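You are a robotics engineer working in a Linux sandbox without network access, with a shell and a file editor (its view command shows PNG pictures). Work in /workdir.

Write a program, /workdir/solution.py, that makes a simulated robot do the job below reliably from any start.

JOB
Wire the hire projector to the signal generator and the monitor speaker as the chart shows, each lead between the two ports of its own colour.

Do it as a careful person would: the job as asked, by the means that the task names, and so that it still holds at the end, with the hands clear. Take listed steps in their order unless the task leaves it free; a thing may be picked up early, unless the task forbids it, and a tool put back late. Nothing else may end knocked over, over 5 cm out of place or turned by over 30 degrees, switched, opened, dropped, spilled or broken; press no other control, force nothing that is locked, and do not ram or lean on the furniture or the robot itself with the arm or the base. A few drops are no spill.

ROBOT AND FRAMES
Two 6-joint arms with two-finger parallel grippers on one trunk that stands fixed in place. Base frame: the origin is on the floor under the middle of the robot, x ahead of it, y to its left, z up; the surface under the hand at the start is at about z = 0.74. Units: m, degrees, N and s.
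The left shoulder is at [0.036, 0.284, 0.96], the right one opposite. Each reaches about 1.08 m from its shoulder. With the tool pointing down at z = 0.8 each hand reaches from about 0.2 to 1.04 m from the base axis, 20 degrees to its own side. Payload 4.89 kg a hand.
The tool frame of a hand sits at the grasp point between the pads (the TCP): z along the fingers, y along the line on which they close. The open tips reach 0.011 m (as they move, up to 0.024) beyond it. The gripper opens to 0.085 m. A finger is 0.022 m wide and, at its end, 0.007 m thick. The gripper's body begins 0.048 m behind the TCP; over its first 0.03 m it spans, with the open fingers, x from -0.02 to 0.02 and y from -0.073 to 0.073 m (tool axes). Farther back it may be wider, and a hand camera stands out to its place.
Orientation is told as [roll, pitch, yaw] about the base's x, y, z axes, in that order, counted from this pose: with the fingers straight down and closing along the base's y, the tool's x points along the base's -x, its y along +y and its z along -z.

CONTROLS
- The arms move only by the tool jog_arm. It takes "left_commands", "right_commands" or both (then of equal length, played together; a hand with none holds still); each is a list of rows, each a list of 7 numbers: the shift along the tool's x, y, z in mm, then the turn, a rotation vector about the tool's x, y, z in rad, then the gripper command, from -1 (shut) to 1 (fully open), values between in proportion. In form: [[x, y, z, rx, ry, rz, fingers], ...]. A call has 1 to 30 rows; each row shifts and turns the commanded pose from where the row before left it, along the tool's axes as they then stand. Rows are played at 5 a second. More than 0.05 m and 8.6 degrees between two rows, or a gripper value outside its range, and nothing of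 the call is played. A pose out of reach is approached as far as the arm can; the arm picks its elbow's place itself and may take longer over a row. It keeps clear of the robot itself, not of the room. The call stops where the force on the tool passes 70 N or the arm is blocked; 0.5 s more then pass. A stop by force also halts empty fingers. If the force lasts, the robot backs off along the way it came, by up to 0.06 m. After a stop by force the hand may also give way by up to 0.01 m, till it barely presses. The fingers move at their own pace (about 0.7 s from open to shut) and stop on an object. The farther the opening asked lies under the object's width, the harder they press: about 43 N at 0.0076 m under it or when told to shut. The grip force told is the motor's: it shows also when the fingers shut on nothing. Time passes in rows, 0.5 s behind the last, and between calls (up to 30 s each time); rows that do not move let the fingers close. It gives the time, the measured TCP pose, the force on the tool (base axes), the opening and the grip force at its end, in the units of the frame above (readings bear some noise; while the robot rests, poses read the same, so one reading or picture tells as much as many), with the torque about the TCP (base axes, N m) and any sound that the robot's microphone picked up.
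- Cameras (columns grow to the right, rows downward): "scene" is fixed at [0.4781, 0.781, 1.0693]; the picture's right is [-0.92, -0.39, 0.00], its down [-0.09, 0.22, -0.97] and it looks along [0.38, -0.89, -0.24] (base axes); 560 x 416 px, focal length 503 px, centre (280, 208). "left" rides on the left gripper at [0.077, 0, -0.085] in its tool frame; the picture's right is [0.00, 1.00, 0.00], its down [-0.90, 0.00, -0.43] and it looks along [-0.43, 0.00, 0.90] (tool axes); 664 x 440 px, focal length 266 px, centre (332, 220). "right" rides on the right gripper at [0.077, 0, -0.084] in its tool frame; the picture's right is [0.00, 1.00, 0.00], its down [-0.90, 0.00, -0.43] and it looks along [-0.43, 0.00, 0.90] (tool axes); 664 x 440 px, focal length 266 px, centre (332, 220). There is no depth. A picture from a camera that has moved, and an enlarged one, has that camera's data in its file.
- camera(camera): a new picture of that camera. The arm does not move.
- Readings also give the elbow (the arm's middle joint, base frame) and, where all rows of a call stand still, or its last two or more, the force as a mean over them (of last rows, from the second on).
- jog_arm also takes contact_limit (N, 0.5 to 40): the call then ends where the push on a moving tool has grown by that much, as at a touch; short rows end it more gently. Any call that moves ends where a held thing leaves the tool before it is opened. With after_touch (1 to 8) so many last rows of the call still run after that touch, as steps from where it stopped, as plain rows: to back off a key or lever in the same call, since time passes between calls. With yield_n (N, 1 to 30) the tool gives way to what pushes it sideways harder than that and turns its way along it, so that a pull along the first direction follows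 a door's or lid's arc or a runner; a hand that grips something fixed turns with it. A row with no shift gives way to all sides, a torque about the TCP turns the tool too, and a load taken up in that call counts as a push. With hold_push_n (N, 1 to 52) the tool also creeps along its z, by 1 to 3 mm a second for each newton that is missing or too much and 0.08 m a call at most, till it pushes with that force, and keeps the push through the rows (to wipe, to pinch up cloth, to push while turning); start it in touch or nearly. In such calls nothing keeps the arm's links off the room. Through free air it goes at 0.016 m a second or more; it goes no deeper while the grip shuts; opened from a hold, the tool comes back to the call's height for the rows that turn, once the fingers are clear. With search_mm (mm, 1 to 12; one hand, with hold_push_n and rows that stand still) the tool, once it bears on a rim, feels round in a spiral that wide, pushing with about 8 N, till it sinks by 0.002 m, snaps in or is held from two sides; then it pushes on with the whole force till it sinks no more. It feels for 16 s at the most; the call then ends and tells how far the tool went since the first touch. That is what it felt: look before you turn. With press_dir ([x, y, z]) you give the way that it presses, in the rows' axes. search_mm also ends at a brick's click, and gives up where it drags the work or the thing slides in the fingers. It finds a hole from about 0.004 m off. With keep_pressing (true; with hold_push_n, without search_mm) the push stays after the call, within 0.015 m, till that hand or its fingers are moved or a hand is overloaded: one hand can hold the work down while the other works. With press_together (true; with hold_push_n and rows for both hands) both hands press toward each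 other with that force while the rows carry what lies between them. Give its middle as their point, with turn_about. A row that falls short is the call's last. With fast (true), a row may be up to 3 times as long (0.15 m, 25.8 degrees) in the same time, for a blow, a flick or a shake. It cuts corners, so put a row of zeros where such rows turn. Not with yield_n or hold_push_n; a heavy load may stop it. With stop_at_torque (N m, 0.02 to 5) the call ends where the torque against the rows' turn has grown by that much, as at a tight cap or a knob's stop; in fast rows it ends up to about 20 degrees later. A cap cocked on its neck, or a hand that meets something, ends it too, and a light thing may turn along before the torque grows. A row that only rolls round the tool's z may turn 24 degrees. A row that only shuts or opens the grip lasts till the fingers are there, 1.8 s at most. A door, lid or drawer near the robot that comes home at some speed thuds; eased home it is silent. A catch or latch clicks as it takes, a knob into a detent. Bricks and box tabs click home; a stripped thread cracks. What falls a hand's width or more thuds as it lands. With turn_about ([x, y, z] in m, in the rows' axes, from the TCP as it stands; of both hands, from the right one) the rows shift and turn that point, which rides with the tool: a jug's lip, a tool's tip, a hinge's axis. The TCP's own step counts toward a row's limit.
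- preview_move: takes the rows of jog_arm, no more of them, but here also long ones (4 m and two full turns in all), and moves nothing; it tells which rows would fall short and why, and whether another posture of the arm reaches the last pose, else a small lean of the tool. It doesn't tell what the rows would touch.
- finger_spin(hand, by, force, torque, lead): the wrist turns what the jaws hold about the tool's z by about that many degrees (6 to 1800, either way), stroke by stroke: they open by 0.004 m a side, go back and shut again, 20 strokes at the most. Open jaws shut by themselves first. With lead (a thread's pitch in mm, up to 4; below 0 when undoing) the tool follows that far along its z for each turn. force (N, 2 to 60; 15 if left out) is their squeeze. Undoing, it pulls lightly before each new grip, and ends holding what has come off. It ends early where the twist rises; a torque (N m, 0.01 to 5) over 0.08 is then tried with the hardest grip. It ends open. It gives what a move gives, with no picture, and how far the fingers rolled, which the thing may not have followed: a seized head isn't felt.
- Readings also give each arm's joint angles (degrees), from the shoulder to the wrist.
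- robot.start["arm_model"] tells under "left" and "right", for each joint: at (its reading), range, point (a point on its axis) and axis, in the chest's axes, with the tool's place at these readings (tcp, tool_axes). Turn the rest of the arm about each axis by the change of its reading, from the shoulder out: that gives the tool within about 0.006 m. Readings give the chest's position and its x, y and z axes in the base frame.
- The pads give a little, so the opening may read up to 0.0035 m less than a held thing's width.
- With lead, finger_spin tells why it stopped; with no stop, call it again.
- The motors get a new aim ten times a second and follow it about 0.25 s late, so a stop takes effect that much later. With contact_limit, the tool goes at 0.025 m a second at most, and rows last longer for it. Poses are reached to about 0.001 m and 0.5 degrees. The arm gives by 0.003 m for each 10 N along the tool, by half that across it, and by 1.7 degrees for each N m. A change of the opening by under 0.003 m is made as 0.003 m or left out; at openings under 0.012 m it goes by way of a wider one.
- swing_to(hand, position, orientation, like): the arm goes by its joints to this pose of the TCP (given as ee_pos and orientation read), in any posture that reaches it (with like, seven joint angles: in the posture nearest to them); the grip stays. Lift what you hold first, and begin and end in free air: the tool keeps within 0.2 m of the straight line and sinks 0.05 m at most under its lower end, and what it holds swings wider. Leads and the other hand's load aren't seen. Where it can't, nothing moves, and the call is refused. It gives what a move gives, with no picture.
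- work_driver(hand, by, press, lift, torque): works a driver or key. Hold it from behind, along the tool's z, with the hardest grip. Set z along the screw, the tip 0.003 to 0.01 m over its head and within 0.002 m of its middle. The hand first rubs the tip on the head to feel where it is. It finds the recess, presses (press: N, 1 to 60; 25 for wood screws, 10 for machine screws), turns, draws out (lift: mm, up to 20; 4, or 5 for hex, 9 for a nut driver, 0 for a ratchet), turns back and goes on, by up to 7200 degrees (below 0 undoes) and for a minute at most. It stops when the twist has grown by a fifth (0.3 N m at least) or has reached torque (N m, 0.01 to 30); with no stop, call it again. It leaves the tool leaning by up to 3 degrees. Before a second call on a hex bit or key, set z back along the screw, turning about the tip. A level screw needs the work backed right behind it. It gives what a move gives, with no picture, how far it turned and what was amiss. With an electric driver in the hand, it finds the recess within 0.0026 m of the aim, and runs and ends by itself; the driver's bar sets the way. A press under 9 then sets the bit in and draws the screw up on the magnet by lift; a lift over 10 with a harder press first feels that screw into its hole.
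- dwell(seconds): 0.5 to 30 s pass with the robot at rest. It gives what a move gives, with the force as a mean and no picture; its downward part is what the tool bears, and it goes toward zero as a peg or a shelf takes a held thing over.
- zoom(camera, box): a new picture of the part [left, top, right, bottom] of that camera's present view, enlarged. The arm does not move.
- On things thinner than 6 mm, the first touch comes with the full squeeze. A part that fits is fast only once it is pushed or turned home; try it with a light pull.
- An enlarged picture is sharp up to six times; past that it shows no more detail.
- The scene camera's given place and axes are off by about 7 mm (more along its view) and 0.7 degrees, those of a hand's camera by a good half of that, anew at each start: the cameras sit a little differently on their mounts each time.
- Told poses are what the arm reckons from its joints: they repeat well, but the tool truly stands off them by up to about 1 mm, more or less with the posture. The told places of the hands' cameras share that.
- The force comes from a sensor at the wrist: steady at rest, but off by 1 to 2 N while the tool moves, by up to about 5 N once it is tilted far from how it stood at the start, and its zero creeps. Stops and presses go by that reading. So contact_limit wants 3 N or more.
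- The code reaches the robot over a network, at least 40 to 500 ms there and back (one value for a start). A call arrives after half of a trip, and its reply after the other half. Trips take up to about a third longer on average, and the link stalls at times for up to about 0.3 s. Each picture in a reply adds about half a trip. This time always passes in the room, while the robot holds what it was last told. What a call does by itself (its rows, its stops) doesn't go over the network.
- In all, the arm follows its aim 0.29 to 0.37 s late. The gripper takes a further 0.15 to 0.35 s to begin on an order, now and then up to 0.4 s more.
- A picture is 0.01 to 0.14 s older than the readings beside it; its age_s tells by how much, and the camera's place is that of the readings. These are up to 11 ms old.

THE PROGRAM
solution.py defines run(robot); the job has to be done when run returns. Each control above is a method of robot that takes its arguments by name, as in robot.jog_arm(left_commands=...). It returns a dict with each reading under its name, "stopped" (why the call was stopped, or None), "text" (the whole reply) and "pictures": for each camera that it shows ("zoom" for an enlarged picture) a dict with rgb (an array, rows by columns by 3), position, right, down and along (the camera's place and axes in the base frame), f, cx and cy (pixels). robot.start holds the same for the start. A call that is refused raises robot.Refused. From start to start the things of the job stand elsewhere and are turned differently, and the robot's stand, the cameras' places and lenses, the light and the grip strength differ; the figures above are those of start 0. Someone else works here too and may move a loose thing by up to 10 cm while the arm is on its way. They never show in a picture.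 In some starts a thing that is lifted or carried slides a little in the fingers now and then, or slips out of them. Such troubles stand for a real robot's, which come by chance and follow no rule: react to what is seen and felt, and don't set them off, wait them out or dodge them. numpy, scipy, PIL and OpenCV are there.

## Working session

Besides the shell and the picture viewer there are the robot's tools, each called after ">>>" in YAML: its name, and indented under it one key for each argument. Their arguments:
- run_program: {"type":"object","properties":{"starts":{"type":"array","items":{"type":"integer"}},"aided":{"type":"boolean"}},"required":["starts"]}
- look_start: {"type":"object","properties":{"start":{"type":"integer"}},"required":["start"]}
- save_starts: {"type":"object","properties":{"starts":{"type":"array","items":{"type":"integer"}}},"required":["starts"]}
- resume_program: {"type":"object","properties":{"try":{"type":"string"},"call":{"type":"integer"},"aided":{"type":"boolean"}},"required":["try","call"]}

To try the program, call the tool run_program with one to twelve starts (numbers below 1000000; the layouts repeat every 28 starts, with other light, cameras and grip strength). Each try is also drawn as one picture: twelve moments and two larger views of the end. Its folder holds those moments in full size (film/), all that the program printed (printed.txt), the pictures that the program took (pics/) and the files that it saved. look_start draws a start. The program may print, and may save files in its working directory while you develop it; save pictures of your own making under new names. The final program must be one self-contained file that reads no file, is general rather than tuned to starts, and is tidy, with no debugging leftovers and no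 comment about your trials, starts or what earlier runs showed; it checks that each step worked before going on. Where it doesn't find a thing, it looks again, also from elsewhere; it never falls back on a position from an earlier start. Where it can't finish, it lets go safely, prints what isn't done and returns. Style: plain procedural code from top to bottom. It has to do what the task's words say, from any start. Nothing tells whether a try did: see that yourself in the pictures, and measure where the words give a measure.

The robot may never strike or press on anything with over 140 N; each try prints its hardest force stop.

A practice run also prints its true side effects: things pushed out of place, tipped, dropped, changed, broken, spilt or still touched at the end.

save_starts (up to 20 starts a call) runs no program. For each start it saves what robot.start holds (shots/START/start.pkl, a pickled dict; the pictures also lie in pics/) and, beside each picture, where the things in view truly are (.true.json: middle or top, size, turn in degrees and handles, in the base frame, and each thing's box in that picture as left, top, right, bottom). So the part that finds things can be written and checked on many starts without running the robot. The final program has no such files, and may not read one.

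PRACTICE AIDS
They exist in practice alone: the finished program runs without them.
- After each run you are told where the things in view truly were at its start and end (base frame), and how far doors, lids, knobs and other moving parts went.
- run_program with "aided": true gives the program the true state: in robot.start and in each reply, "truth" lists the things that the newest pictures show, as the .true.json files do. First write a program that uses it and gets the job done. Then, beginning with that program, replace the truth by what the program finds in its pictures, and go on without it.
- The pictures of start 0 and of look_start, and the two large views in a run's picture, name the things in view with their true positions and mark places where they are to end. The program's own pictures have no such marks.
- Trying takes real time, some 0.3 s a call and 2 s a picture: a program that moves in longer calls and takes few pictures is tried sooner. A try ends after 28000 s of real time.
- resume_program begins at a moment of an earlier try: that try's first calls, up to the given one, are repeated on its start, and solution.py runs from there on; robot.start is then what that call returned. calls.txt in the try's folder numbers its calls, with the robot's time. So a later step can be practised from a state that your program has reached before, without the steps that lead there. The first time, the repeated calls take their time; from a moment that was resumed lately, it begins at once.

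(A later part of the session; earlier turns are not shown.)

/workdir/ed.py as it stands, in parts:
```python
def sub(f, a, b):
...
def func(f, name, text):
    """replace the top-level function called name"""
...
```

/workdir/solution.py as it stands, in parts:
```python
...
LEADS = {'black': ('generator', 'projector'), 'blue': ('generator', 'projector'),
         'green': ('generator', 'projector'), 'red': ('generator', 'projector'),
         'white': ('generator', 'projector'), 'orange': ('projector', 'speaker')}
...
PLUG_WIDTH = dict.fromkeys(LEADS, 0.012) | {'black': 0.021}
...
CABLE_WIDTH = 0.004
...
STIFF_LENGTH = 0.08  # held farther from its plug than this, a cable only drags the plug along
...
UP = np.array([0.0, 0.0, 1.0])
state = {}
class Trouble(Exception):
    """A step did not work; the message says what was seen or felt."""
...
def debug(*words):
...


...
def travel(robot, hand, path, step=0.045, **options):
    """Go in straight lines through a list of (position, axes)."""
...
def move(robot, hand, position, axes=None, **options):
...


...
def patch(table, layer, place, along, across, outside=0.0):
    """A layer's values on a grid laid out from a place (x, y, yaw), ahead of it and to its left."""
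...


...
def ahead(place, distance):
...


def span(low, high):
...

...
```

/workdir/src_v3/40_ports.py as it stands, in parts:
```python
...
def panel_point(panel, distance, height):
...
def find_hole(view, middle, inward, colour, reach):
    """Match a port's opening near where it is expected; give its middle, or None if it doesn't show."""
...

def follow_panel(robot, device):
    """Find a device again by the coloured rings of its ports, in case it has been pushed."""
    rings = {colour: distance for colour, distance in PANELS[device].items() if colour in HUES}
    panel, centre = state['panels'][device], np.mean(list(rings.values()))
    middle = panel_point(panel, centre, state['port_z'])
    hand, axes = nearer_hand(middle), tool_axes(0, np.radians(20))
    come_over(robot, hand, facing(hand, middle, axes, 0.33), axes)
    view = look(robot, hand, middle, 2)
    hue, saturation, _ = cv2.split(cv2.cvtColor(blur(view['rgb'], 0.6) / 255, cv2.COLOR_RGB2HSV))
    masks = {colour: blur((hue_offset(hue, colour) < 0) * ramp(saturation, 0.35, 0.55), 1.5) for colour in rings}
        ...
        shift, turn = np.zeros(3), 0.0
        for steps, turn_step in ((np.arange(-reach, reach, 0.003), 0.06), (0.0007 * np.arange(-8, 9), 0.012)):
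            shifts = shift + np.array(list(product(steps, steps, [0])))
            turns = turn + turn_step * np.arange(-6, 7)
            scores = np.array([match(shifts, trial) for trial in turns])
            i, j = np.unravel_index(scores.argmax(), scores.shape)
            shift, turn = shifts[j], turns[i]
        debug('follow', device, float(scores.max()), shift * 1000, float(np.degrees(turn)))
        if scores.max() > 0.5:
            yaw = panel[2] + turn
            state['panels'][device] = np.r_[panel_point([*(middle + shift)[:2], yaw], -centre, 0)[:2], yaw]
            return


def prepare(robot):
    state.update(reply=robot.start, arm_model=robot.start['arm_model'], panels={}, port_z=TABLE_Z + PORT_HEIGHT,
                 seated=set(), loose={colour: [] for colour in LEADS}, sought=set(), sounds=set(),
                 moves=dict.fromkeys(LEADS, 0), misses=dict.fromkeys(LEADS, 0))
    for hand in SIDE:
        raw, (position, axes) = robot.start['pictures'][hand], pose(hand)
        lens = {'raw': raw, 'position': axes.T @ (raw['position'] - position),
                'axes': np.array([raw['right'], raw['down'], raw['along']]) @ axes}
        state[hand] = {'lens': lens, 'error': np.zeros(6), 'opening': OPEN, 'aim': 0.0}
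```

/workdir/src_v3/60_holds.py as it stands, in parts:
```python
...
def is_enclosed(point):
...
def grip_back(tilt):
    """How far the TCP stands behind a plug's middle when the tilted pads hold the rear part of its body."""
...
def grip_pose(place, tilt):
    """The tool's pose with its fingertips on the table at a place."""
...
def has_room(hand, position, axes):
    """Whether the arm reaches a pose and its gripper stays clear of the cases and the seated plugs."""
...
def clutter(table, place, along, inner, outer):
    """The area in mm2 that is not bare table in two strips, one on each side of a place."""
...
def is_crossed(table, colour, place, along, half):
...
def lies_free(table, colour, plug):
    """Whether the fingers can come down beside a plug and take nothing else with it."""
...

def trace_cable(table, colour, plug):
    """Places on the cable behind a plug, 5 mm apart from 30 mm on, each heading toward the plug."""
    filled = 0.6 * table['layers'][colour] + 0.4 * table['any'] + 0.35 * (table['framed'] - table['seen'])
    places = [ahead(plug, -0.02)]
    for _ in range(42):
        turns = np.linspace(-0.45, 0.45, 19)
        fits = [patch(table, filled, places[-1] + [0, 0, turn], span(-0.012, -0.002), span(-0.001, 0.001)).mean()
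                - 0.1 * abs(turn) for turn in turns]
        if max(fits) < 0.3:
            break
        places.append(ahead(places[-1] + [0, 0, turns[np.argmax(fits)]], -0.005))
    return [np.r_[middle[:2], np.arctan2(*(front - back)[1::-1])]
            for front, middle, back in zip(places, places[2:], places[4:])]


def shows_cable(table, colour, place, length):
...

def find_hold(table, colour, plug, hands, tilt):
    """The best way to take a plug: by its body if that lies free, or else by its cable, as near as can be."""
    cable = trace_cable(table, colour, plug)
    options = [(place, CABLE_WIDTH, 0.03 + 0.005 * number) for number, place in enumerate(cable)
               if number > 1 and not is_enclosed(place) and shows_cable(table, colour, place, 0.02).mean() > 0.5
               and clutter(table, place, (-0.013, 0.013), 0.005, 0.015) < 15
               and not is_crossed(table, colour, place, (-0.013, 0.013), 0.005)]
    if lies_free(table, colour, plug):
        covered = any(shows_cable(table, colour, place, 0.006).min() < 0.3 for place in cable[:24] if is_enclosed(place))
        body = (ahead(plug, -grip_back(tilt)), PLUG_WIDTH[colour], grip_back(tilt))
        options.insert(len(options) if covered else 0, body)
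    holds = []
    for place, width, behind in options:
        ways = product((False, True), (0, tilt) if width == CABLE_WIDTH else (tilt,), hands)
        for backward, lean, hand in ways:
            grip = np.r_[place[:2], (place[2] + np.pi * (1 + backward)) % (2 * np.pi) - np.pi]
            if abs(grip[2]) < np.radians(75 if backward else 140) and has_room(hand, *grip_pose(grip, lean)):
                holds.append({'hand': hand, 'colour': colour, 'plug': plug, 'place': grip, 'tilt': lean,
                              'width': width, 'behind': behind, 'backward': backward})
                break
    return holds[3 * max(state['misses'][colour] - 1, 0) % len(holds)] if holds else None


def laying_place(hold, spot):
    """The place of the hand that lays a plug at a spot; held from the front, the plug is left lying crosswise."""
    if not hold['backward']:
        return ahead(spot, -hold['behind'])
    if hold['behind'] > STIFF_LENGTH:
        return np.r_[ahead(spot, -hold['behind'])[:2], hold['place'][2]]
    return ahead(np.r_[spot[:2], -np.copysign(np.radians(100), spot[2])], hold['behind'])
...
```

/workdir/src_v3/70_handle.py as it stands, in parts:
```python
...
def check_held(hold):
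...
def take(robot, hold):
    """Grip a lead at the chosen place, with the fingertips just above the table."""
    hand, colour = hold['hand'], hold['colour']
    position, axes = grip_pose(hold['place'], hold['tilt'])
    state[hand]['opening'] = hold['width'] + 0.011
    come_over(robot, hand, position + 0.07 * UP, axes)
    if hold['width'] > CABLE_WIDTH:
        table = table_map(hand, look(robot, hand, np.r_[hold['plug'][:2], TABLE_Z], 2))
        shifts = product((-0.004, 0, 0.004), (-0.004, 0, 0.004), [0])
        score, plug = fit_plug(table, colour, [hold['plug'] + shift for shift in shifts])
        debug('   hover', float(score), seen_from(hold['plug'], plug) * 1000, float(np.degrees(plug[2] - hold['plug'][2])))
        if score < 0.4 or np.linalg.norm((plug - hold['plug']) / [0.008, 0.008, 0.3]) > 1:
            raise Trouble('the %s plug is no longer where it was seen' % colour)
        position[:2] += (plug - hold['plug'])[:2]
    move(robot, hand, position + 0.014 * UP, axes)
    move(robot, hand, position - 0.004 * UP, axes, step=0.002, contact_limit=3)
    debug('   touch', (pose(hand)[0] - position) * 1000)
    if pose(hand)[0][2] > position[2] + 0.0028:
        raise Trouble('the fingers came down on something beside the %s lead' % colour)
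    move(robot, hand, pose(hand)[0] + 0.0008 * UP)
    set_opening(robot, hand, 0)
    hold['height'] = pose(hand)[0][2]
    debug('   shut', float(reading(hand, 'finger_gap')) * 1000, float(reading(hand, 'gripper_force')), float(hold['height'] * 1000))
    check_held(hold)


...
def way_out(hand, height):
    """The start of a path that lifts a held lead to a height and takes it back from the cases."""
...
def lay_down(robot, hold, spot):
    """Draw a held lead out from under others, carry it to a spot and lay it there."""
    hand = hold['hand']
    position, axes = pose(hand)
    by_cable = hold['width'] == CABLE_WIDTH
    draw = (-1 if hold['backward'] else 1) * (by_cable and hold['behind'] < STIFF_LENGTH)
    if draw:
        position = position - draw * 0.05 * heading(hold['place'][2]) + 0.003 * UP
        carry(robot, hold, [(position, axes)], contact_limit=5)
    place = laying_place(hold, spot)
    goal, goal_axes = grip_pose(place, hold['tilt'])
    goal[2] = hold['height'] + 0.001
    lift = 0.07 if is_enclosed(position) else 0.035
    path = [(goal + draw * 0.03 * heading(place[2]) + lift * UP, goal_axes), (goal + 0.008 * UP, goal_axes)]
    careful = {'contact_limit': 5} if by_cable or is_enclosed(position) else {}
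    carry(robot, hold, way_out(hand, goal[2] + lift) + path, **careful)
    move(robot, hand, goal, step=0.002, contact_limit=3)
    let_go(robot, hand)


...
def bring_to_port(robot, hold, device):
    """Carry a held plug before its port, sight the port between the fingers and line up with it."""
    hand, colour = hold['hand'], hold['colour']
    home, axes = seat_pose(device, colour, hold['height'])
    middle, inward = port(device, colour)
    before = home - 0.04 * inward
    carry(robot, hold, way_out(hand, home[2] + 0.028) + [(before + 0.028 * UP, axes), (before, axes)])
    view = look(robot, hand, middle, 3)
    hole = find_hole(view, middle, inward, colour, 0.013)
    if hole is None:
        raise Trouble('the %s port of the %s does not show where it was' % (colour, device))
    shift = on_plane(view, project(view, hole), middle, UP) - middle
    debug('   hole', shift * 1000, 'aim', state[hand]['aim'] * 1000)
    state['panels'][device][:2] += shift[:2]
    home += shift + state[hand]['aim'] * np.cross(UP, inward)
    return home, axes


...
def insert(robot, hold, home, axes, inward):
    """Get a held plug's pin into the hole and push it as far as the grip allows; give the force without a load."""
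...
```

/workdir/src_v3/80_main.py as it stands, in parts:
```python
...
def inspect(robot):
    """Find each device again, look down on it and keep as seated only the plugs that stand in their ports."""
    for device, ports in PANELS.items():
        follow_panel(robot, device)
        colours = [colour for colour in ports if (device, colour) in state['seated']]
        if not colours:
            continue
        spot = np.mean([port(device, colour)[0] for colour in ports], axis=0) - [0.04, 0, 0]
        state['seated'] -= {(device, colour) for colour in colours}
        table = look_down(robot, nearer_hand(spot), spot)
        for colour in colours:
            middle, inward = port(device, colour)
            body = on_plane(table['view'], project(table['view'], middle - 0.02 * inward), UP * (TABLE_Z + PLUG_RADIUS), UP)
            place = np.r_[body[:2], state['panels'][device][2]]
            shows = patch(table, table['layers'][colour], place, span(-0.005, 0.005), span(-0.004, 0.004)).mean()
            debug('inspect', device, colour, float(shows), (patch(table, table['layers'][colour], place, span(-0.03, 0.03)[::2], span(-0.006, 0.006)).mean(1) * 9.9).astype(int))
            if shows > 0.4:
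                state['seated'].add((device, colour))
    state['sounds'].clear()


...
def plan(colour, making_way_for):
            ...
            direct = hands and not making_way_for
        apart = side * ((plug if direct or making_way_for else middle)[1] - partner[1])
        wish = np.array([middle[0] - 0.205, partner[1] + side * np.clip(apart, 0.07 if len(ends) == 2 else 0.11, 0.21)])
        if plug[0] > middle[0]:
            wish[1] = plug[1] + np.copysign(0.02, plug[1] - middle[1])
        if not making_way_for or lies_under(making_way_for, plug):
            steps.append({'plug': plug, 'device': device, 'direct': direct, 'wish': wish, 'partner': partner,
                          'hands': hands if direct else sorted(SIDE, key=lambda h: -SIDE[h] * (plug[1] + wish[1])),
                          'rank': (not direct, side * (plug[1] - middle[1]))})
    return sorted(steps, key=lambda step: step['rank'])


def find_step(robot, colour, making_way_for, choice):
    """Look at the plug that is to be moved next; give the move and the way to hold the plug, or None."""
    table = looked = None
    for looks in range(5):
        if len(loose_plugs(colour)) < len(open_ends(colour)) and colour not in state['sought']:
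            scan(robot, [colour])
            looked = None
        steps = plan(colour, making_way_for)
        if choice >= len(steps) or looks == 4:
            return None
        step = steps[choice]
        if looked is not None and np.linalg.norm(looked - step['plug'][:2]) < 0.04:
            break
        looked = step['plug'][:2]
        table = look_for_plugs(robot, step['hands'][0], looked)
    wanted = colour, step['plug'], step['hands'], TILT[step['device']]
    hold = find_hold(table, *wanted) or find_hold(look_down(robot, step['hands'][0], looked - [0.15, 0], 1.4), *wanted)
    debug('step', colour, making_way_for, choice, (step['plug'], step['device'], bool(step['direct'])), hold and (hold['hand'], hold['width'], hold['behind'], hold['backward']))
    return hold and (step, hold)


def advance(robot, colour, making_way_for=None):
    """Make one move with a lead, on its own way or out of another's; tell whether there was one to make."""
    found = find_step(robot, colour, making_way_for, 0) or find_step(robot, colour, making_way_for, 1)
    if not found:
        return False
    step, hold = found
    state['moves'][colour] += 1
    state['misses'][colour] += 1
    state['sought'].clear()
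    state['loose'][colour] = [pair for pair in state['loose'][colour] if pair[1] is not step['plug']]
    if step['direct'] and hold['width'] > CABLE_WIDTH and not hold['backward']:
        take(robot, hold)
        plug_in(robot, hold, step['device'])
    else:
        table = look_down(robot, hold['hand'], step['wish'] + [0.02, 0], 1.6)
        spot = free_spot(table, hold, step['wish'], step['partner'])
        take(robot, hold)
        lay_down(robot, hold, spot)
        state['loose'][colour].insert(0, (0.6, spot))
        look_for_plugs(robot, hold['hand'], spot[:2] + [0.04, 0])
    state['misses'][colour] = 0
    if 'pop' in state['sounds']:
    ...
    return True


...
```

```bash
cd /workdir; cat > /tmp/e1.py <<'E'
from ed import *
sub('40_ports.py', '''    """Find a device again by the coloured rings of its ports, in case it has been pushed."""''',
    '''    """Find a device again by the coloured rings of its ports, in case it has been pushed; give the picture."""''')
sub('40_ports.py', '''        if scores.max() > 0.5:
            yaw = panel[2] + turn
            state['panels'][device] = np.r_[panel_point([*(middle + shift)[:2], yaw], -centre, 0)[:2], yaw]
            return
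''', '''        if scores.max() > 0.78:
            yaw = panel[2] + turn
            state['panels'][device] = np.r_[panel_point([*(middle + shift)[:2], yaw], -centre, 0)[:2], yaw]
            break
    return view
''')
sub('40_ports.py', "moves=dict.fromkeys(LEADS, 0), misses=dict.fromkeys(LEADS, 0))", "moves=dict.fromkeys(LEADS, 0), misses=dict.fromkeys(LEADS, 0), laid={})")
sub('80_main.py', "        follow_panel(robot, device)\n", "        front = follow_panel(robot, device)\n")
sub('80_main.py', "            if shows > 0.4:\n", "            if shows > 0.7 or (shows > 0.15 and find_hole(front, middle, inward, colour, 0.012) is None):\n")
sub('80_main.py', "'rank': (not direct, side * (plug[1] - middle[1]))})", "'rank': (not direct, state['laid'].get(colour) == device, side * (plug[1] - middle[1]))})")
sub('80_main.py', '''    if step['direct'] and hold['width'] > CABLE_WIDTH and not hold['backward']:
''', '''    firm = hold['width'] > CABLE_WIDTH and not hold['backward'] and not hold['raised']
    if step['direct'] and firm:
''')
sub('80_main.py', '''        state['loose'][colour].insert(0, (0.6, spot))
''', '''        state['laid'][colour] = step['device'] if firm else None
        state['loose'][colour].insert(0, (0.6, spot))
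''')
sub('80_main.py', "hold['behind'], hold['backward']))", "hold['behind'], hold['backward'], hold['raised']))")
func('60_holds.py', 'find_hold', '''
def find_hold(table, colour, plug, hands, tilt):
    """The best way to take a plug: by its body if that lies free, or else by its cable, as near as can be.

    A body that lies on or beside cables can also be taken with the fingertips raised above them.
    """
    cable = trace_cable(table, colour, plug)
    options = [(place, CABLE_WIDTH, 0.03 + 0.005 * number, 0) for number, place in enumerate(cable)
               if number > 1 and not is_enclosed(place) and shows_cable(table, colour, place, 0.02).mean() > 0.5
               and clutter(table, place, (-0.013, 0.013), 0.005, 0.015) < 15
               and not is_crossed(table, colour, place, (-0.013, 0.013), 0.005)]
    covered = any(shows_cable(table, colour, place, 0.006).min() < 0.3 for place in cable[:24] if is_enclosed(place))
    if lies_free(table, colour, plug):
        body = (ahead(plug, -grip_back(tilt)), PLUG_WIDTH[colour], grip_back(tilt), 0)
        options.insert(len(options) if covered else 0, body)
    elif lies_on_top(table, colour, plug):
        near = sum(covered or behind < STIFF_LENGTH for _, _, behind, _ in options)
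        options.insert(near, (plug, PLUG_WIDTH[colour], 0, CABLE_WIDTH))
    holds = []
    for place, width, behind, raised in options:
        leans = (0,) if raised else (0, tilt) if width == CABLE_WIDTH else (tilt,)
        for backward, lean, hand in product((False, True), leans, hands):
            grip = np.r_[place[:2], (place[2] + np.pi * (1 + backward)) % (2 * np.pi) - np.pi]
            if abs(grip[2]) < np.radians(75 if backward else 140) and has_room(hand, *grip_pose(grip, lean)):
                holds.append({'hand': hand, 'colour': colour, 'plug': plug, 'place': grip, 'tilt': lean,
                              'width': width, 'behind': behind, 'backward': backward, 'raised': raised})
                break
    return holds[3 * max(state['misses'][colour] - 1, 0) % len(holds)] if holds else None
''')
sub('60_holds.py', '''def trace_cable(''', '''def lies_on_top(table, colour, plug):
    """Whether nothing lies across a plug, and nothing thicker than a cable where the fingers would come down."""
    half = PLUG_WIDTH[colour] / 2
    thick = cv2.morphologyEx(table['any'] + 1 - table['seen'], cv2.MORPH_OPEN, np.ones((9, 9)))
    beside = patch(table, thick, plug, span(-0.012, 0.012), np.outer([-1, 1], span(half + 0.005, half + 0.013)).ravel(), 1.0)
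    debug('   top?', float(beside.sum()))
    return beside.sum() < 40 and not is_crossed(table, colour, plug, (-0.014, 0.014), half - 0.002)


def trace_cable(''')
sub('70_handle.py', '''    position, axes = grip_pose(hold['place'], hold['tilt'])
    state[hand]['opening']''', '''    position, axes = grip_pose(hold['place'], hold['tilt'])
    position[2] += hold['raised']
    state[hand]['opening']''')
sub('70_handle.py', "    move(robot, hand, position - 0.004 * UP, axes, step=0.002, contact_limit=3)", "    move(robot, hand, position - (0.004 - hold['raised']) * UP, axes, step=0.002, contact_limit=3)")
func('70_handle.py', 'carry', '''
def carry(robot, hold, path, limit):
    """Take a held lead along a path, slowly, and stop if it catches or the hand meets something."""
    stopped = travel(robot, hold['hand'], path, step=0.025, contact_limit=limit)
    if stopped:
        raise Trouble('carrying the %s lead ended early: %s' % (hold['colour'], stopped))
    check_held(hold)
''')
sub('70_handle.py', "carry(robot, hold, [(position, axes)], contact_limit=5)", "carry(robot, hold, [(position, axes)], 5)")
sub('70_handle.py', '''    careful = {'contact_limit': 5} if by_cable or is_enclosed(position) else {}
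    carry(robot, hold, way_out(hand, goal[2] + lift) + path, **careful)
''', '''    carry(robot, hold, way_out(hand, goal[2] + lift) + path, 5 if by_cable else 7)
''')
sub('70_handle.py', "[(before + 0.028 * UP, axes), (before, axes)])", "[(before + 0.028 * UP, axes), (before, axes)], 8)")
sub('70_handle.py', "    goal[2] = hold['height'] + 0.001\n", "    goal[2] = hold['height'] + 0.001 - hold['raised'] / 2\n")
E
python /tmp/e1.py 2>&1 || (cp /tmp/e1.py . && python e1.py && rm e1.py); sh build.sh; sed -n '/^def take/,/^def carry/p' solution.py
```

```text
def take(robot, hold):
    """Grip a lead at the chosen place, with the fingertips just above the table."""
    hand, colour = hold['hand'], hold['colour']
    position, axes = grip_pose(hold['place'], hold['tilt'])
    position[2] += hold['raised']
    state[hand]['opening'] = hold['width'] + 0.011
    come_over(robot, hand, position + 0.07 * UP, axes)
    if hold['width'] > CABLE_WIDTH:
        table = table_map(hand, look(robot, hand, np.r_[hold['plug'][:2], TABLE_Z], 2))
        shifts = product((-0.004, 0, 0.004), (-0.004, 0, 0.004), [0])
        score, plug = fit_plug(table, colour, [hold['plug'] + shift for shift in shifts])
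        debug('   hover', float(score), seen_from(hold['plug'], plug) * 1000, float(np.degrees(plug[2] - hold['plug'][2])))
        if score < 0.4 or np.linalg.norm((plug - hold['plug']) / [0.008, 0.008, 0.3]) > 1:
            raise Trouble('the %s plug is no longer where it was seen' % colour)
        position[:2] += (plug - hold['plug'])[:2]
    move(robot, hand, position + 0.014 * UP, axes)
    move(robot, hand, position - (0.004 - hold['raised']) * UP, axes, step=0.002, contact_limit=3)
    debug('   touch', (pose(hand)[0] - position) * 1000)
    if pose(hand)[0][2] > position[2] + 0.0028:
        raise Trouble('the fingers came down on something beside the %s lead' % colour)
    move(robot, hand, pose(hand)[0] + 0.0008 * UP)
    set_opening(robot, hand, 0)
    hold['height'] = pose(hand)[0][2]
    debug('   shut', float(reading(hand, 'finger_gap')) * 1000, float(reading(hand, 'gripper_force')), float(hold['height'] * 1000))
    check_held(hold)


def carry(robot, hold, path, limit):
```

>>> run_program:
  starts: [30,33,34,35,36,37,41,48,49,51,52,54]

```text
start 30: the program ran to its end; ended at 955 s after 525 calls; force stops 0; side effects: none; picture: runs/020_start30/film.png
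truly, at the start (base frame, m): green lead middle [0.699, 0.063, 0.743]; green plug middle [0.816, 0.041, 0.746], turned -112.0 degrees; green plug middle [0.792, -0.015, 0.746], turned -117.0 degrees; blue lead middle [0.667, 0.331, 0.743]; blue plug middle [0.787, 0.323, 0.746], turned -108.0 degrees; blue plug middle [0.768, 0.266, 0.746], turned -108.0 degrees; red lead middle [0.695, -0.135, 0.744]; red plug middle [0.799, -0.072, 0.746], turned -70.0 degrees; red plug middle [0.813, -0.128, 0.746], turned -77.0 degrees; black lead middle [0.671, 0.157, 0.743]; black plug middle [0.785, 0.188, 0.746], turned -79.0 degrees; black plug middle [0.783, 0.135, 0.746], turned -88.0 degrees; white lead middle [0.705, -0.201, 0.743]; white plug middle [0.817, -0.247, 0.746], turned -125.0 degrees; white plug middle [0.779, -0.293, 0.746], turned -124.0 degrees; orange lead middle [0.693, -0.457, 0.743]
truly, at the end (base frame, m): green lead middle [0.767, 0.167, 0.761]; green plug middle [0.864, 0.284, 0.782], turned -88.0 degrees; green plug middle [0.868, 0.054, 0.782], turned -90.0 degrees; blue lead middle [0.767, 0.136, 0.764]; blue plug middle [0.864, 0.252, 0.782], turned -88.0 degrees; blue plug middle [0.868, 0.022, 0.782], turned -90.0 degrees; red lead middle [0.767, 0.104, 0.764]; red plug middle [0.865, 0.22, 0.782], turned -88.0 degrees; red plug middle [0.868, -0.01, 0.782], turned -90.0 degrees; black lead middle [0.768, 0.065, 0.762]; black plug middle [0.864, 0.18, 0.782], turned -88.0 degrees; black plug middle [0.866, -0.05, 0.782], turned -91.0 degrees; white lead middle [0.775, 0.005, 0.767]; white plug middle [0.867, 0.138, 0.782], turned -89.0 degrees; white plug middle [0.869, -0.126, 0.782], turned -90.0 degrees; orange lead middle [0.756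, -0.231, 0.763]
All six leads are plugged in at both ends.

start 33: the program ran to its end; ended at 881 s after 518 calls; force stops 0; side effects: none; picture: runs/020_start33/film.png
truly, at the start (base frame, m): green lead middle [0.715, 0.01, 0.743]; green plug middle [0.835, 0.011, 0.746], turned -104.0 degrees; green plug middle [0.821, -0.048, 0.746], turned -104.0 degrees; blue lead middle [0.685, 0.279, 0.743]; blue plug middle [0.805, 0.28, 0.746], turned -104.0 degrees; blue plug middle [0.79, 0.222, 0.746], turned -104.0 degrees; red lead middle [0.697, -0.13, 0.743]; red plug middle [0.815, -0.111, 0.746], turned -95.0 degrees; red plug middle [0.81, -0.171, 0.746], turned -95.0 degrees; black lead middle [0.712, 0.116, 0.743]; black plug middle [0.828, 0.14, 0.746], turned -93.0 degrees; black plug middle [0.824, 0.081, 0.746], turned -93.0 degrees; white lead middle [0.663, -0.208, 0.743]; white plug middle [0.781, -0.228, 0.746], turned -114.0 degrees; white plug middle [0.756, -0.283, 0.746], turned -114.0 degrees; orange lead middle [0.687, -0.41, 0.743]
truly, at the end (base frame, m): green lead middle [0.772, 0.176, 0.764]; green plug middle [0.869, 0.298, 0.782], turned -90.0 degrees; green plug middle [0.869, 0.054, 0.782], turned -90.0 degrees; blue lead middle [0.772, 0.145, 0.762]; blue plug middle [0.868, 0.266, 0.782], turned -90.0 degrees; blue plug middle [0.869, 0.022, 0.782], turned -91.0 degrees; red lead middle [0.771, 0.113, 0.764]; red plug middle [0.868, 0.234, 0.782], turned -90.0 degrees; red plug middle [0.869, -0.01, 0.782], turned -91.0 degrees; black lead middle [0.772, 0.072, 0.761]; black plug middle [0.865, 0.194, 0.782], turned -90.0 degrees; black plug middle [0.866, -0.05, 0.782], turned -91.0 degrees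; white lead middle [0.78, 0.012, 0.768]; white plug middle [0.867, 0.151, 0.782], turned -90.0 degrees; white plug middle [0.869, -0.126, 0.782], turned -91.0 degrees; orange lead middle [0.756, -0.235, 0.762]
All six leads are plugged in at both ends.

start 34: the program ran to its end; ended at 828 s after 496 calls; force stops 0; side effects: none; picture: runs/020_start34/film.png
truly, at the start (base frame, m): green lead middle [0.663, -0.102, 0.744]; green plug middle [0.754, -0.026, 0.746], turned -67.0 degrees; green plug middle [0.781, -0.076, 0.746], turned -69.0 degrees; blue lead middle [0.711, 0.264, 0.743]; blue plug middle [0.831, 0.25, 0.746], turned -111.0 degrees; blue plug middle [0.809, 0.194, 0.746], turned -111.0 degrees; red lead middle [0.696, -0.123, 0.744]; red plug middle [0.814, -0.146, 0.746], turned -116.0 degrees; red plug middle [0.789, -0.2, 0.746], turned -117.0 degrees; black lead middle [0.689, 0.061, 0.743]; black plug middle [0.801, 0.098, 0.746], turned -87.0 degrees; black plug middle [0.804, 0.038, 0.746], turned -87.0 degrees; white lead middle [0.685, -0.289, 0.743]; white plug middle [0.798, -0.25, 0.746], turned -86.0 degrees; white plug middle [0.803, -0.31, 0.746], turned -86.0 degrees; orange lead middle [0.707, -0.388, 0.743]
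truly, at the end (base frame, m): green lead middle [0.771, 0.125, 0.764]; green plug middle [0.869, 0.245, 0.782], turned -90.0 degrees; green plug middle [0.868, 0.004, 0.782], turned -90.0 degrees; blue lead middle [0.772, 0.093, 0.762]; blue plug middle [0.869, 0.213, 0.782], turned -90.0 degrees; blue plug middle [0.868, -0.028, 0.782], turned -91.0 degrees; red lead middle [0.771, 0.061, 0.764]; red plug middle [0.869, 0.181, 0.782], turned -90.0 degrees; red plug middle [0.868, -0.06, 0.782], turned -91.0 degrees; black lead middle [0.772, 0.021, 0.761]; black plug middle [0.866, 0.141, 0.782], turned -90.0 degrees; black plug middle [0.865, -0.1, 0.782], turned -91.0 degrees; white lead middle [0.779, -0.039, 0.767]; white plug middle [0.869, 0.098, 0.782], turned -90.0 degrees; white plug middle [0.868, -0.176, 0.782], turned -91.0 degrees; orange lead middle [0.756, -0.287, 0.762]
All six leads are plugged in at both ends.

start 35: the program ran to its end; ended at 834 s after 482 calls; force stops 0; side effects: none; picture: runs/020_start35/film.png
truly, at the start (base frame, m): green lead middle [0.714, 0.025, 0.743]; green plug middle [0.829, 0.06, 0.746], turned -88.0 degrees; green plug middle [0.831, 0.0, 0.746], turned -88.0 degrees; blue lead middle [0.614, 0.253, 0.743]; blue plug middle [0.724, 0.303, 0.746], turned -80.0 degrees; blue plug middle [0.734, 0.245, 0.746], turned -81.0 degrees; red lead middle [0.693, -0.117, 0.743]; red plug middle [0.807, -0.084, 0.746], turned -93.0 degrees; red plug middle [0.812, -0.144, 0.746], turned -88.0 degrees; black lead middle [0.693, 0.203, 0.743]; black plug middle [0.8, 0.155, 0.746], turned -129.0 degrees; black plug middle [0.762, 0.108, 0.746], turned -129.0 degrees; white lead middle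 [0.621, -0.125, 0.744]; white plug middle [0.739, -0.114, 0.746], turned -96.0 degrees; white plug middle [0.733, -0.169, 0.746], turned -95.0 degrees; orange lead middle [0.66, -0.44, 0.743]
truly, at the end (base frame, m): green lead middle [0.772, 0.174, 0.761]; green plug middle [0.869, 0.295, 0.782], turned -90.0 degrees; green plug middle [0.868, 0.054, 0.782], turned -90.0 degrees; blue lead middle [0.771, 0.143, 0.764]; blue plug middle [0.869, 0.263, 0.782], turned -89.0 degrees; blue plug middle [0.868, 0.022, 0.782], turned -90.0 degrees; red lead middle [0.77, 0.108, 0.764]; red plug middle [0.869, 0.231, 0.782], turned -90.0 degrees; red plug middle [0.868, -0.01, 0.782], turned -91.0 degrees; black lead middle [0.773, 0.077, 0.762]; black plug middle [0.866, 0.191, 0.782], turned -90.0 degrees; black plug middle [0.865, -0.05, 0.782], turned -91.0 degrees; white lead middle [0.78, 0.01, 0.768]; white plug middle [0.869, 0.148, 0.782], turned -90.0 degrees; white plug middle [0.868, -0.126, 0.782], turned -91.0 degrees; orange lead middle [0.757, -0.239, 0.762]
All six leads are plugged in at both ends.

start 36: the program ran to its end; ended at 905 s after 460 calls; force stops 0; side effects: none; picture: runs/020_start36/film.png
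truly, at the start (base frame, m): green lead middle [0.695, -0.091, 0.743]; green plug middle [0.797, -0.028, 0.746], turned -73.0 degrees; green plug middle [0.814, -0.085, 0.746], turned -73.0 degrees; blue lead middle [0.645, 0.149, 0.743]; blue plug middle [0.752, 0.205, 0.746], turned -76.0 degrees; blue plug middle [0.766, 0.147, 0.746], turned -76.0 degrees; red lead middle [0.71, -0.177, 0.743]; red plug middle [0.829, -0.158, 0.746], turned -95.0 degrees; red plug middle [0.824, -0.217, 0.746], turned -95.0 degrees; black lead middle [0.698, 0.052, 0.743]; black plug middle [0.809, 0.092, 0.746], turned -85.0 degrees; black plug middle [0.814, 0.032, 0.746], turned -85.0 degrees; white lead middle [0.637, -0.281, 0.744]; white plug middle [0.752, -0.237, 0.746], turned -81.0 degrees; white plug middle [0.753, -0.3, 0.746], turned -87.0 degrees; orange lead middle [0.677, -0.363, 0.743]
truly, at the end (base frame, m): green lead middle [0.766, 0.121, 0.764]; green plug middle [0.859, 0.244, 0.782], turned -87.0 degrees; green plug middle [0.868, 0.003, 0.782], turned -90.0 degrees; blue lead middle [0.767, 0.089, 0.761]; blue plug middle [0.86, 0.212, 0.782], turned -87.0 degrees; blue plug middle [0.868, -0.029, 0.782], turned -90.0 degrees; red lead middle [0.766, 0.058, 0.765]; red plug middle [0.861, 0.18, 0.782], turned -87.0 degrees; red plug middle [0.868, -0.061, 0.782], turned -90.0 degrees; black lead middle [0.769, 0.019, 0.762]; black plug middle [0.861, 0.14, 0.782], turned -87.0 degrees; black plug middle [0.866, -0.101, 0.782], turned -91.0 degrees; white lead middle [0.777, -0.041, 0.768]; white plug middle [0.865, 0.098, 0.782], turned -88.0 degrees; white plug middle [0.869, -0.177, 0.782], turned -90.0 degrees; orange lead middle [0.758,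 -0.285, 0.763]
All six leads are plugged in at both ends.

start 37: the program ran to its end; ended at 1232 s after 626 calls; force stops 0; side effects: none; picture: runs/020_start37/film.png
truly, at the start (base frame, m): green lead middle [0.712, -0.023, 0.743]; green plug middle [0.825, -0.041, 0.746], turned -113.0 degrees; green plug middle [0.812, -0.099, 0.746], turned -115.0 degrees; blue lead middle [0.635, 0.147, 0.743]; blue plug middle [0.742, 0.202, 0.746], turned -77.0 degrees; blue plug middle [0.755, 0.144, 0.746], turned -77.0 degrees; red lead middle [0.669, -0.151, 0.743]; red plug middle [0.789, -0.143, 0.746], turned -101.0 degrees; red plug middle [0.777, -0.202, 0.746], turned -101.0 degrees; black lead middle [0.697, 0.09, 0.745]; black plug middle [0.821, 0.066, 0.746], turned -104.0 degrees; black plug middle [0.775, 0.012, 0.746], turned -115.0 degrees; white lead middle [0.675, -0.399, 0.743]; white plug middle [0.759, -0.313, 0.746], turned -59.0 degrees; white plug middle [0.79, -0.365, 0.746], turned -59.0 degrees; orange lead middle [0.644, -0.493, 0.743]
truly, at the end (base frame, m): green lead middle [0.773, 0.075, 0.761]; green plug middle [0.867, 0.198, 0.782], turned -90.0 degrees; green plug middle [0.869, -0.046, 0.782], turned -91.0 degrees; blue lead middle [0.771, 0.044, 0.763]; blue plug middle [0.867, 0.166, 0.782], turned -90.0 degrees; blue plug middle [0.869, -0.078, 0.782], turned -91.0 degrees; red lead middle [0.771, 0.013, 0.765]; red plug middle [0.867, 0.134, 0.782], turned -90.0 degrees; red plug middle [0.869, -0.11, 0.782], turned -91.0 degrees; black lead middle [0.771, -0.027, 0.762]; black plug middle [0.864, 0.094, 0.782], turned -90.0 degrees; black plug middle [0.866, -0.15, 0.782], turned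 -91.0 degrees; white lead middle [0.779, -0.087, 0.767]; white plug middle [0.866, 0.051, 0.782], turned -90.0 degrees; white plug middle [0.869, -0.226, 0.782], turned -91.0 degrees; orange lead middle [0.756, -0.343, 0.762]
Looking again, because carrying the green lead ended early: stopped in row 2 (left hand): the held thing left the tool; the commanded pose is now the measured one
All six leads are plugged in at both ends.

start 41: the program ran to its end; ended at 745 s after 456 calls; force stops 0; side effects: none; picture: runs/020_start41/film.png
truly, at the start (base frame, m): green lead middle [0.659, -0.013, 0.743]; green plug middle [0.767, 0.04, 0.746], turned -78.0 degrees; green plug middle [0.78, -0.019, 0.746], turned -78.0 degrees; blue lead middle [0.662, 0.313, 0.743]; blue plug middle [0.78, 0.335, 0.746], turned -94.0 degrees; blue plug middle [0.776, 0.275, 0.746], turned -94.0 degrees; red lead middle [0.68, -0.096, 0.743]; red plug middle [0.8, -0.085, 0.746], turned -100.0 degrees; red plug middle [0.789, -0.144, 0.746], turned -100.0 degrees; black lead middle [0.718, 0.137, 0.743]; black plug middle [0.835, 0.153, 0.746], turned -97.0 degrees; black plug middle [0.827, 0.093, 0.746], turned -97.0 degrees; white lead middle [0.709, -0.3, 0.743]; white plug middle [0.807, -0.23, 0.746], turned -69.0 degrees; white plug middle [0.829, -0.286, 0.746], turned -69.0 degrees; orange lead middle [0.683, -0.397, 0.743]
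truly, at the end (base frame, m): green lead middle [0.773, 0.174, 0.761]; green plug middle [0.869, 0.295, 0.782], turned -90.0 degrees; green plug middle [0.869, 0.054, 0.782], turned -91.0 degrees; blue lead middle [0.771, 0.143, 0.764]; blue plug middle [0.869, 0.263, 0.782], turned -90.0 degrees; blue plug middle [0.869, 0.022, 0.782], turned -91.0 degrees; red lead middle [0.771, 0.111, 0.765]; red plug middle [0.869, 0.231, 0.782], turned -90.0 degrees; red plug middle [0.869, -0.01, 0.782], turned -90.0 degrees; black lead middle [0.772, 0.071, 0.762]; black plug middle [0.866, 0.191, 0.782], turned -89.0 degrees; black plug middle [0.866, -0.05, 0.782], turned -91.0 degrees; white lead middle [0.779, 0.011, 0.768]; white plug middle [0.868, 0.148, 0.782], turned -90.0 degrees; white plug middle [0.869, -0.126, 0.782], turned -91.0 degrees; orange lead middle [0.754, -0.227, 0.762]
All six leads are plugged in at both ends.

start 48: the program ran to its end; ended at 1172 s after 683 calls; force stops 0; side effects: none; picture: runs/020_start48/film.png
truly, at the start (base frame, m): green lead middle [0.718, 0.153, 0.744]; green plug middle [0.837, 0.172, 0.746], turned -96.0 degrees; green plug middle [0.831, 0.112, 0.746], turned -96.0 degrees; blue lead middle [0.639, 0.385, 0.743]; blue plug middle [0.757, 0.407, 0.746], turned -94.0 degrees; blue plug middle [0.753, 0.347, 0.746], turned -94.0 degrees; red lead middle [0.675, -0.051, 0.744]; red plug middle [0.767, 0.027, 0.746], turned -64.0 degrees; red plug middle [0.793, -0.027, 0.746], turned -66.0 degrees; black lead middle [0.692, 0.215, 0.744]; black plug middle [0.791, 0.278, 0.746], turned -69.0 degrees; black plug middle [0.807, 0.226, 0.746], turned -72.0 degrees; white lead middle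 [0.687, -0.124, 0.744]; white plug middle [0.806, -0.141, 0.746], turned -114.0 degrees; white plug middle [0.781, -0.196, 0.746], turned -114.0 degrees; orange lead middle [0.632, -0.257, 0.743]
truly, at the end (base frame, m): green lead middle [0.771, 0.273, 0.761]; green plug middle [0.868, 0.39, 0.782], turned -93.0 degrees; green plug middle [0.868, 0.154, 0.782], turned -91.0 degrees; blue lead middle [0.769, 0.242, 0.764]; blue plug middle [0.866, 0.358, 0.782], turned -93.0 degrees; blue plug middle [0.868, 0.122, 0.782], turned -91.0 degrees; red lead middle [0.768, 0.211, 0.767]; red plug middle [0.864, 0.326, 0.782], turned -93.0 degrees; red plug middle [0.868, 0.09, 0.782], turned -91.0 degrees; black lead middle [0.768, 0.17, 0.762]; black plug middle [0.859, 0.287, 0.782], turned -92.0 degrees; black plug middle [0.865, 0.05, 0.782], turned -91.0 degrees; white lead middle [0.674, 0.233, 0.747]; white plug middle [0.656, 0.277, 0.746], turned -50.0 degrees; white plug middle [0.659, 0.117, 0.746], turned -180.0 degrees; orange lead middle [0.752, -0.117, 0.762]
Looking again, because the fingers came down on something beside the blue lead
Not done: white lead to the generator, white lead to the projector

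start 49: the program ran to its end; ended at 759 s after 460 calls; force stops 0; side effects: none; picture: runs/020_start49/film.png
truly, at the start (base frame, m): green lead middle [0.676, 0.084, 0.743]; green plug middle [0.796, 0.086, 0.746], turned -104.0 degrees; green plug middle [0.781, 0.027, 0.746], turned -104.0 degrees; blue lead middle [0.675, 0.317, 0.743]; blue plug middle [0.794, 0.335, 0.746], turned -96.0 degrees; blue plug middle [0.788, 0.275, 0.746], turned -96.0 degrees; red lead middle [0.703, -0.043, 0.743]; red plug middle [0.822, -0.029, 0.746], turned -98.0 degrees; red plug middle [0.815, -0.088, 0.746], turned -98.0 degrees; black lead middle [0.644, 0.203, 0.743]; black plug middle [0.761, 0.195, 0.746], turned -109.0 degrees; black plug middle [0.742, 0.138, 0.746], turned -109.0 degrees; white lead middle [0.678, -0.213, 0.743]; white plug middle [0.769, -0.135, 0.746], turned -64.0 degrees; white plug middle [0.796, -0.189, 0.746], turned -64.0 degrees; orange lead middle [0.654, -0.383, 0.743]
truly, at the end (base frame, m): green lead middle [0.772, 0.222, 0.76]; green plug middle [0.868, 0.343, 0.782], turned -89.0 degrees; green plug middle [0.869, 0.104, 0.782], turned -91.0 degrees; blue lead middle [0.771, 0.192, 0.763]; blue plug middle [0.868, 0.311, 0.782], turned -89.0 degrees; blue plug middle [0.869, 0.072, 0.782], turned -90.0 degrees; red lead middle [0.77, 0.159, 0.764]; red plug middle [0.868, 0.279, 0.782], turned -89.0 degrees; red plug middle [0.869, 0.04, 0.782], turned -91.0 degrees; black lead middle [0.771, 0.12, 0.762]; black plug middle [0.866, 0.239, 0.782], turned -89.0 degrees; black plug middle [0.866, 0.0, 0.782], turned -91.0 degrees; white lead middle [0.779, 0.06, 0.768]; white plug middle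 [0.869, 0.196, 0.782], turned -90.0 degrees; white plug middle [0.869, -0.076, 0.782], turned -90.0 degrees; orange lead middle [0.758, -0.189, 0.762]
All six leads are plugged in at both ends.

start 51: the program ran to its end; ended at 1246 s after 606 calls; force stops 0; side effects: none; picture: runs/020_start51/film.png
truly, at the start (base frame, m): green lead middle [0.712, 0.028, 0.743]; green plug middle [0.83, 0.054, 0.746], turned -92.0 degrees; green plug middle [0.827, -0.006, 0.746], turned -92.0 degrees; blue lead middle [0.693, 0.265, 0.743]; blue plug middle [0.81, 0.293, 0.746], turned -91.0 degrees; blue plug middle [0.808, 0.233, 0.746], turned -91.0 degrees; red lead middle [0.702, -0.057, 0.743]; red plug middle [0.821, -0.068, 0.746], turned -109.0 degrees; red plug middle [0.801, -0.124, 0.746], turned -109.0 degrees; black lead middle [0.711, 0.157, 0.743]; black plug middle [0.828, 0.152, 0.746], turned -107.0 degrees; black plug middle [0.81, 0.095, 0.746], turned -107.0 degrees; white lead middle [0.642, -0.241, 0.743]; white plug middle [0.749, -0.186, 0.746], turned -77.0 degrees; white plug middle [0.762, -0.245, 0.746], turned -77.0 degrees; orange lead middle [0.691, -0.358, 0.743]
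truly, at the end (base frame, m): green lead middle [0.774, 0.181, 0.76]; green plug middle [0.867, 0.306, 0.782], turned -92.0 degrees; green plug middle [0.868, 0.054, 0.782], turned -91.0 degrees; blue lead middle [0.773, 0.15, 0.763]; blue plug middle [0.866, 0.274, 0.782], turned -92.0 degrees; blue plug middle [0.868, 0.022, 0.782], turned -91.0 degrees; red lead middle [0.771, 0.117, 0.764]; red plug middle [0.865, 0.242, 0.782], turned -92.0 degrees; red plug middle [0.868, -0.01, 0.782], turned -91.0 degrees; black lead middle [0.772, 0.077, 0.762]; black plug middle [0.86, 0.202, 0.782], turned -92.0 degrees; black plug middle [0.865, -0.05, 0.782], turned -91.0 degrees; white lead middle [0.783, 0.016, 0.777]; white plug middle [0.861, 0.159, 0.782], turned 88.0 degrees; white plug middle [0.868, -0.126, 0.782], turned 89.0 degrees; orange lead middle [0.753, -0.236, 0.762]
Looking again, because the white port of the projector does not show where it was
Looking again, because the white port of the projector does not show where it was
All six leads are plugged in at both ends.

start 52: the program ran to its end; ended at 946 s after 523 calls; force stops 0; side effects: none; picture: runs/020_start52/film.png
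truly, at the start (base frame, m): green lead middle [0.715, -0.017, 0.743]; green plug middle [0.822, 0.038, 0.746], turned -77.0 degrees; green plug middle [0.835, -0.02, 0.746], turned -77.0 degrees; blue lead middle [0.645, 0.302, 0.743]; blue plug middle [0.764, 0.314, 0.746], turned -98.0 degrees; blue plug middle [0.755, 0.255, 0.746], turned -98.0 degrees; red lead middle [0.691, -0.097, 0.744]; red plug middle [0.809, -0.084, 0.746], turned -91.0 degrees; red plug middle [0.804, -0.131, 0.746], turned -96.0 degrees; black lead middle [0.675, 0.135, 0.743]; black plug middle [0.784, 0.18, 0.746], turned -82.0 degrees; black plug middle [0.792, 0.12, 0.746], turned -82.0 degrees; white lead middle [0.673, -0.144, 0.744]; white plug middle [0.784, -0.186, 0.746], turned -123.0 degrees; white plug middle [0.752, -0.234, 0.746], turned -128.0 degrees; orange lead middle [0.625, -0.267, 0.743]
truly, at the end (base frame, m): green lead middle [0.771, 0.175, 0.763]; green plug middle [0.869, 0.294, 0.782], turned -90.0 degrees; green plug middle [0.868, 0.054, 0.782], turned -91.0 degrees; blue lead middle [0.771, 0.143, 0.762]; blue plug middle [0.869, 0.262, 0.782], turned -89.0 degrees; blue plug middle [0.868, 0.022, 0.782], turned -91.0 degrees; red lead middle [0.778, 0.091, 0.767]; red plug middle [0.869, 0.23, 0.782], turned -89.0 degrees; red plug middle [0.868, -0.01, 0.782], turned -90.0 degrees; black lead middle [0.772, 0.071, 0.76]; black plug middle [0.866, 0.19, 0.782], turned -89.0 degrees; black plug middle [0.865, -0.05, 0.782], turned -91.0 degrees; white lead middle [0.78, 0.013, 0.769]; white plug middle [0.869, 0.147, 0.782], turned -90.0 degrees; white plug middle [0.868, -0.126, 0.782], turned -90.0 degrees; orange lead middle [0.757, -0.235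, 0.762]
Looking again, because the fingers came down on something beside the orange lead
All six leads are plugged in at both ends.

start 54: the program ran to its end; ended at 940 s after 545 calls; force stops 0; side effects: none; picture: runs/020_start54/film.png
truly, at the start (base frame, m): green lead middle [0.716, 0.028, 0.748]; green plug middle [0.821, 0.079, 0.746], turned -77.0 degrees; green plug middle [0.835, 0.02, 0.746], turned -77.0 degrees; blue lead middle [0.711, 0.349, 0.743]; blue plug middle [0.821, 0.3, 0.746], turned -128.0 degrees; blue plug middle [0.784, 0.253, 0.746], turned -128.0 degrees; red lead middle [0.662, -0.101, 0.743]; red plug middle [0.769, -0.047, 0.746], turned -78.0 degrees; red plug middle [0.782, -0.106, 0.746], turned -78.0 degrees; black lead middle [0.633, 0.06, 0.743]; black plug middle [0.75, 0.075, 0.746], turned -98.0 degrees; black plug middle [0.742, 0.016, 0.746], turned -98.0 degrees; white lead middle [0.671, -0.203, 0.743]; white plug middle [0.79, -0.19, 0.746], turned -98.0 degrees; white plug middle [0.782, -0.249, 0.746], turned -98.0 degrees; orange lead middle [0.642, -0.415, 0.743]
truly, at the end (base frame, m): green lead middle [0.773, 0.177, 0.763]; green plug middle [0.869, 0.294, 0.782], turned -89.0 degrees; green plug middle [0.868, 0.054, 0.782], turned -91.0 degrees; blue lead middle [0.771, 0.143, 0.763]; blue plug middle [0.869, 0.262, 0.782], turned -89.0 degrees; blue plug middle [0.868, 0.022, 0.782], turned -91.0 degrees; red lead middle [0.77, 0.111, 0.764]; red plug middle [0.869, 0.23, 0.782], turned -89.0 degrees; red plug middle [0.868, -0.01, 0.782], turned -90.0 degrees; black lead middle [0.771, 0.07, 0.762]; black plug middle [0.866, 0.19, 0.782], turned -89.0 degrees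; black plug middle [0.865, -0.05, 0.782], turned -90.0 degrees; white lead middle [0.779, 0.011, 0.768]; white plug middle [0.869, 0.147, 0.782], turned -90.0 degrees; white plug middle [0.868, -0.126, 0.782], turned -90.0 degrees; orange lead middle [0.754, -0.232, 0.762]
All six leads are plugged in at both ends.
```

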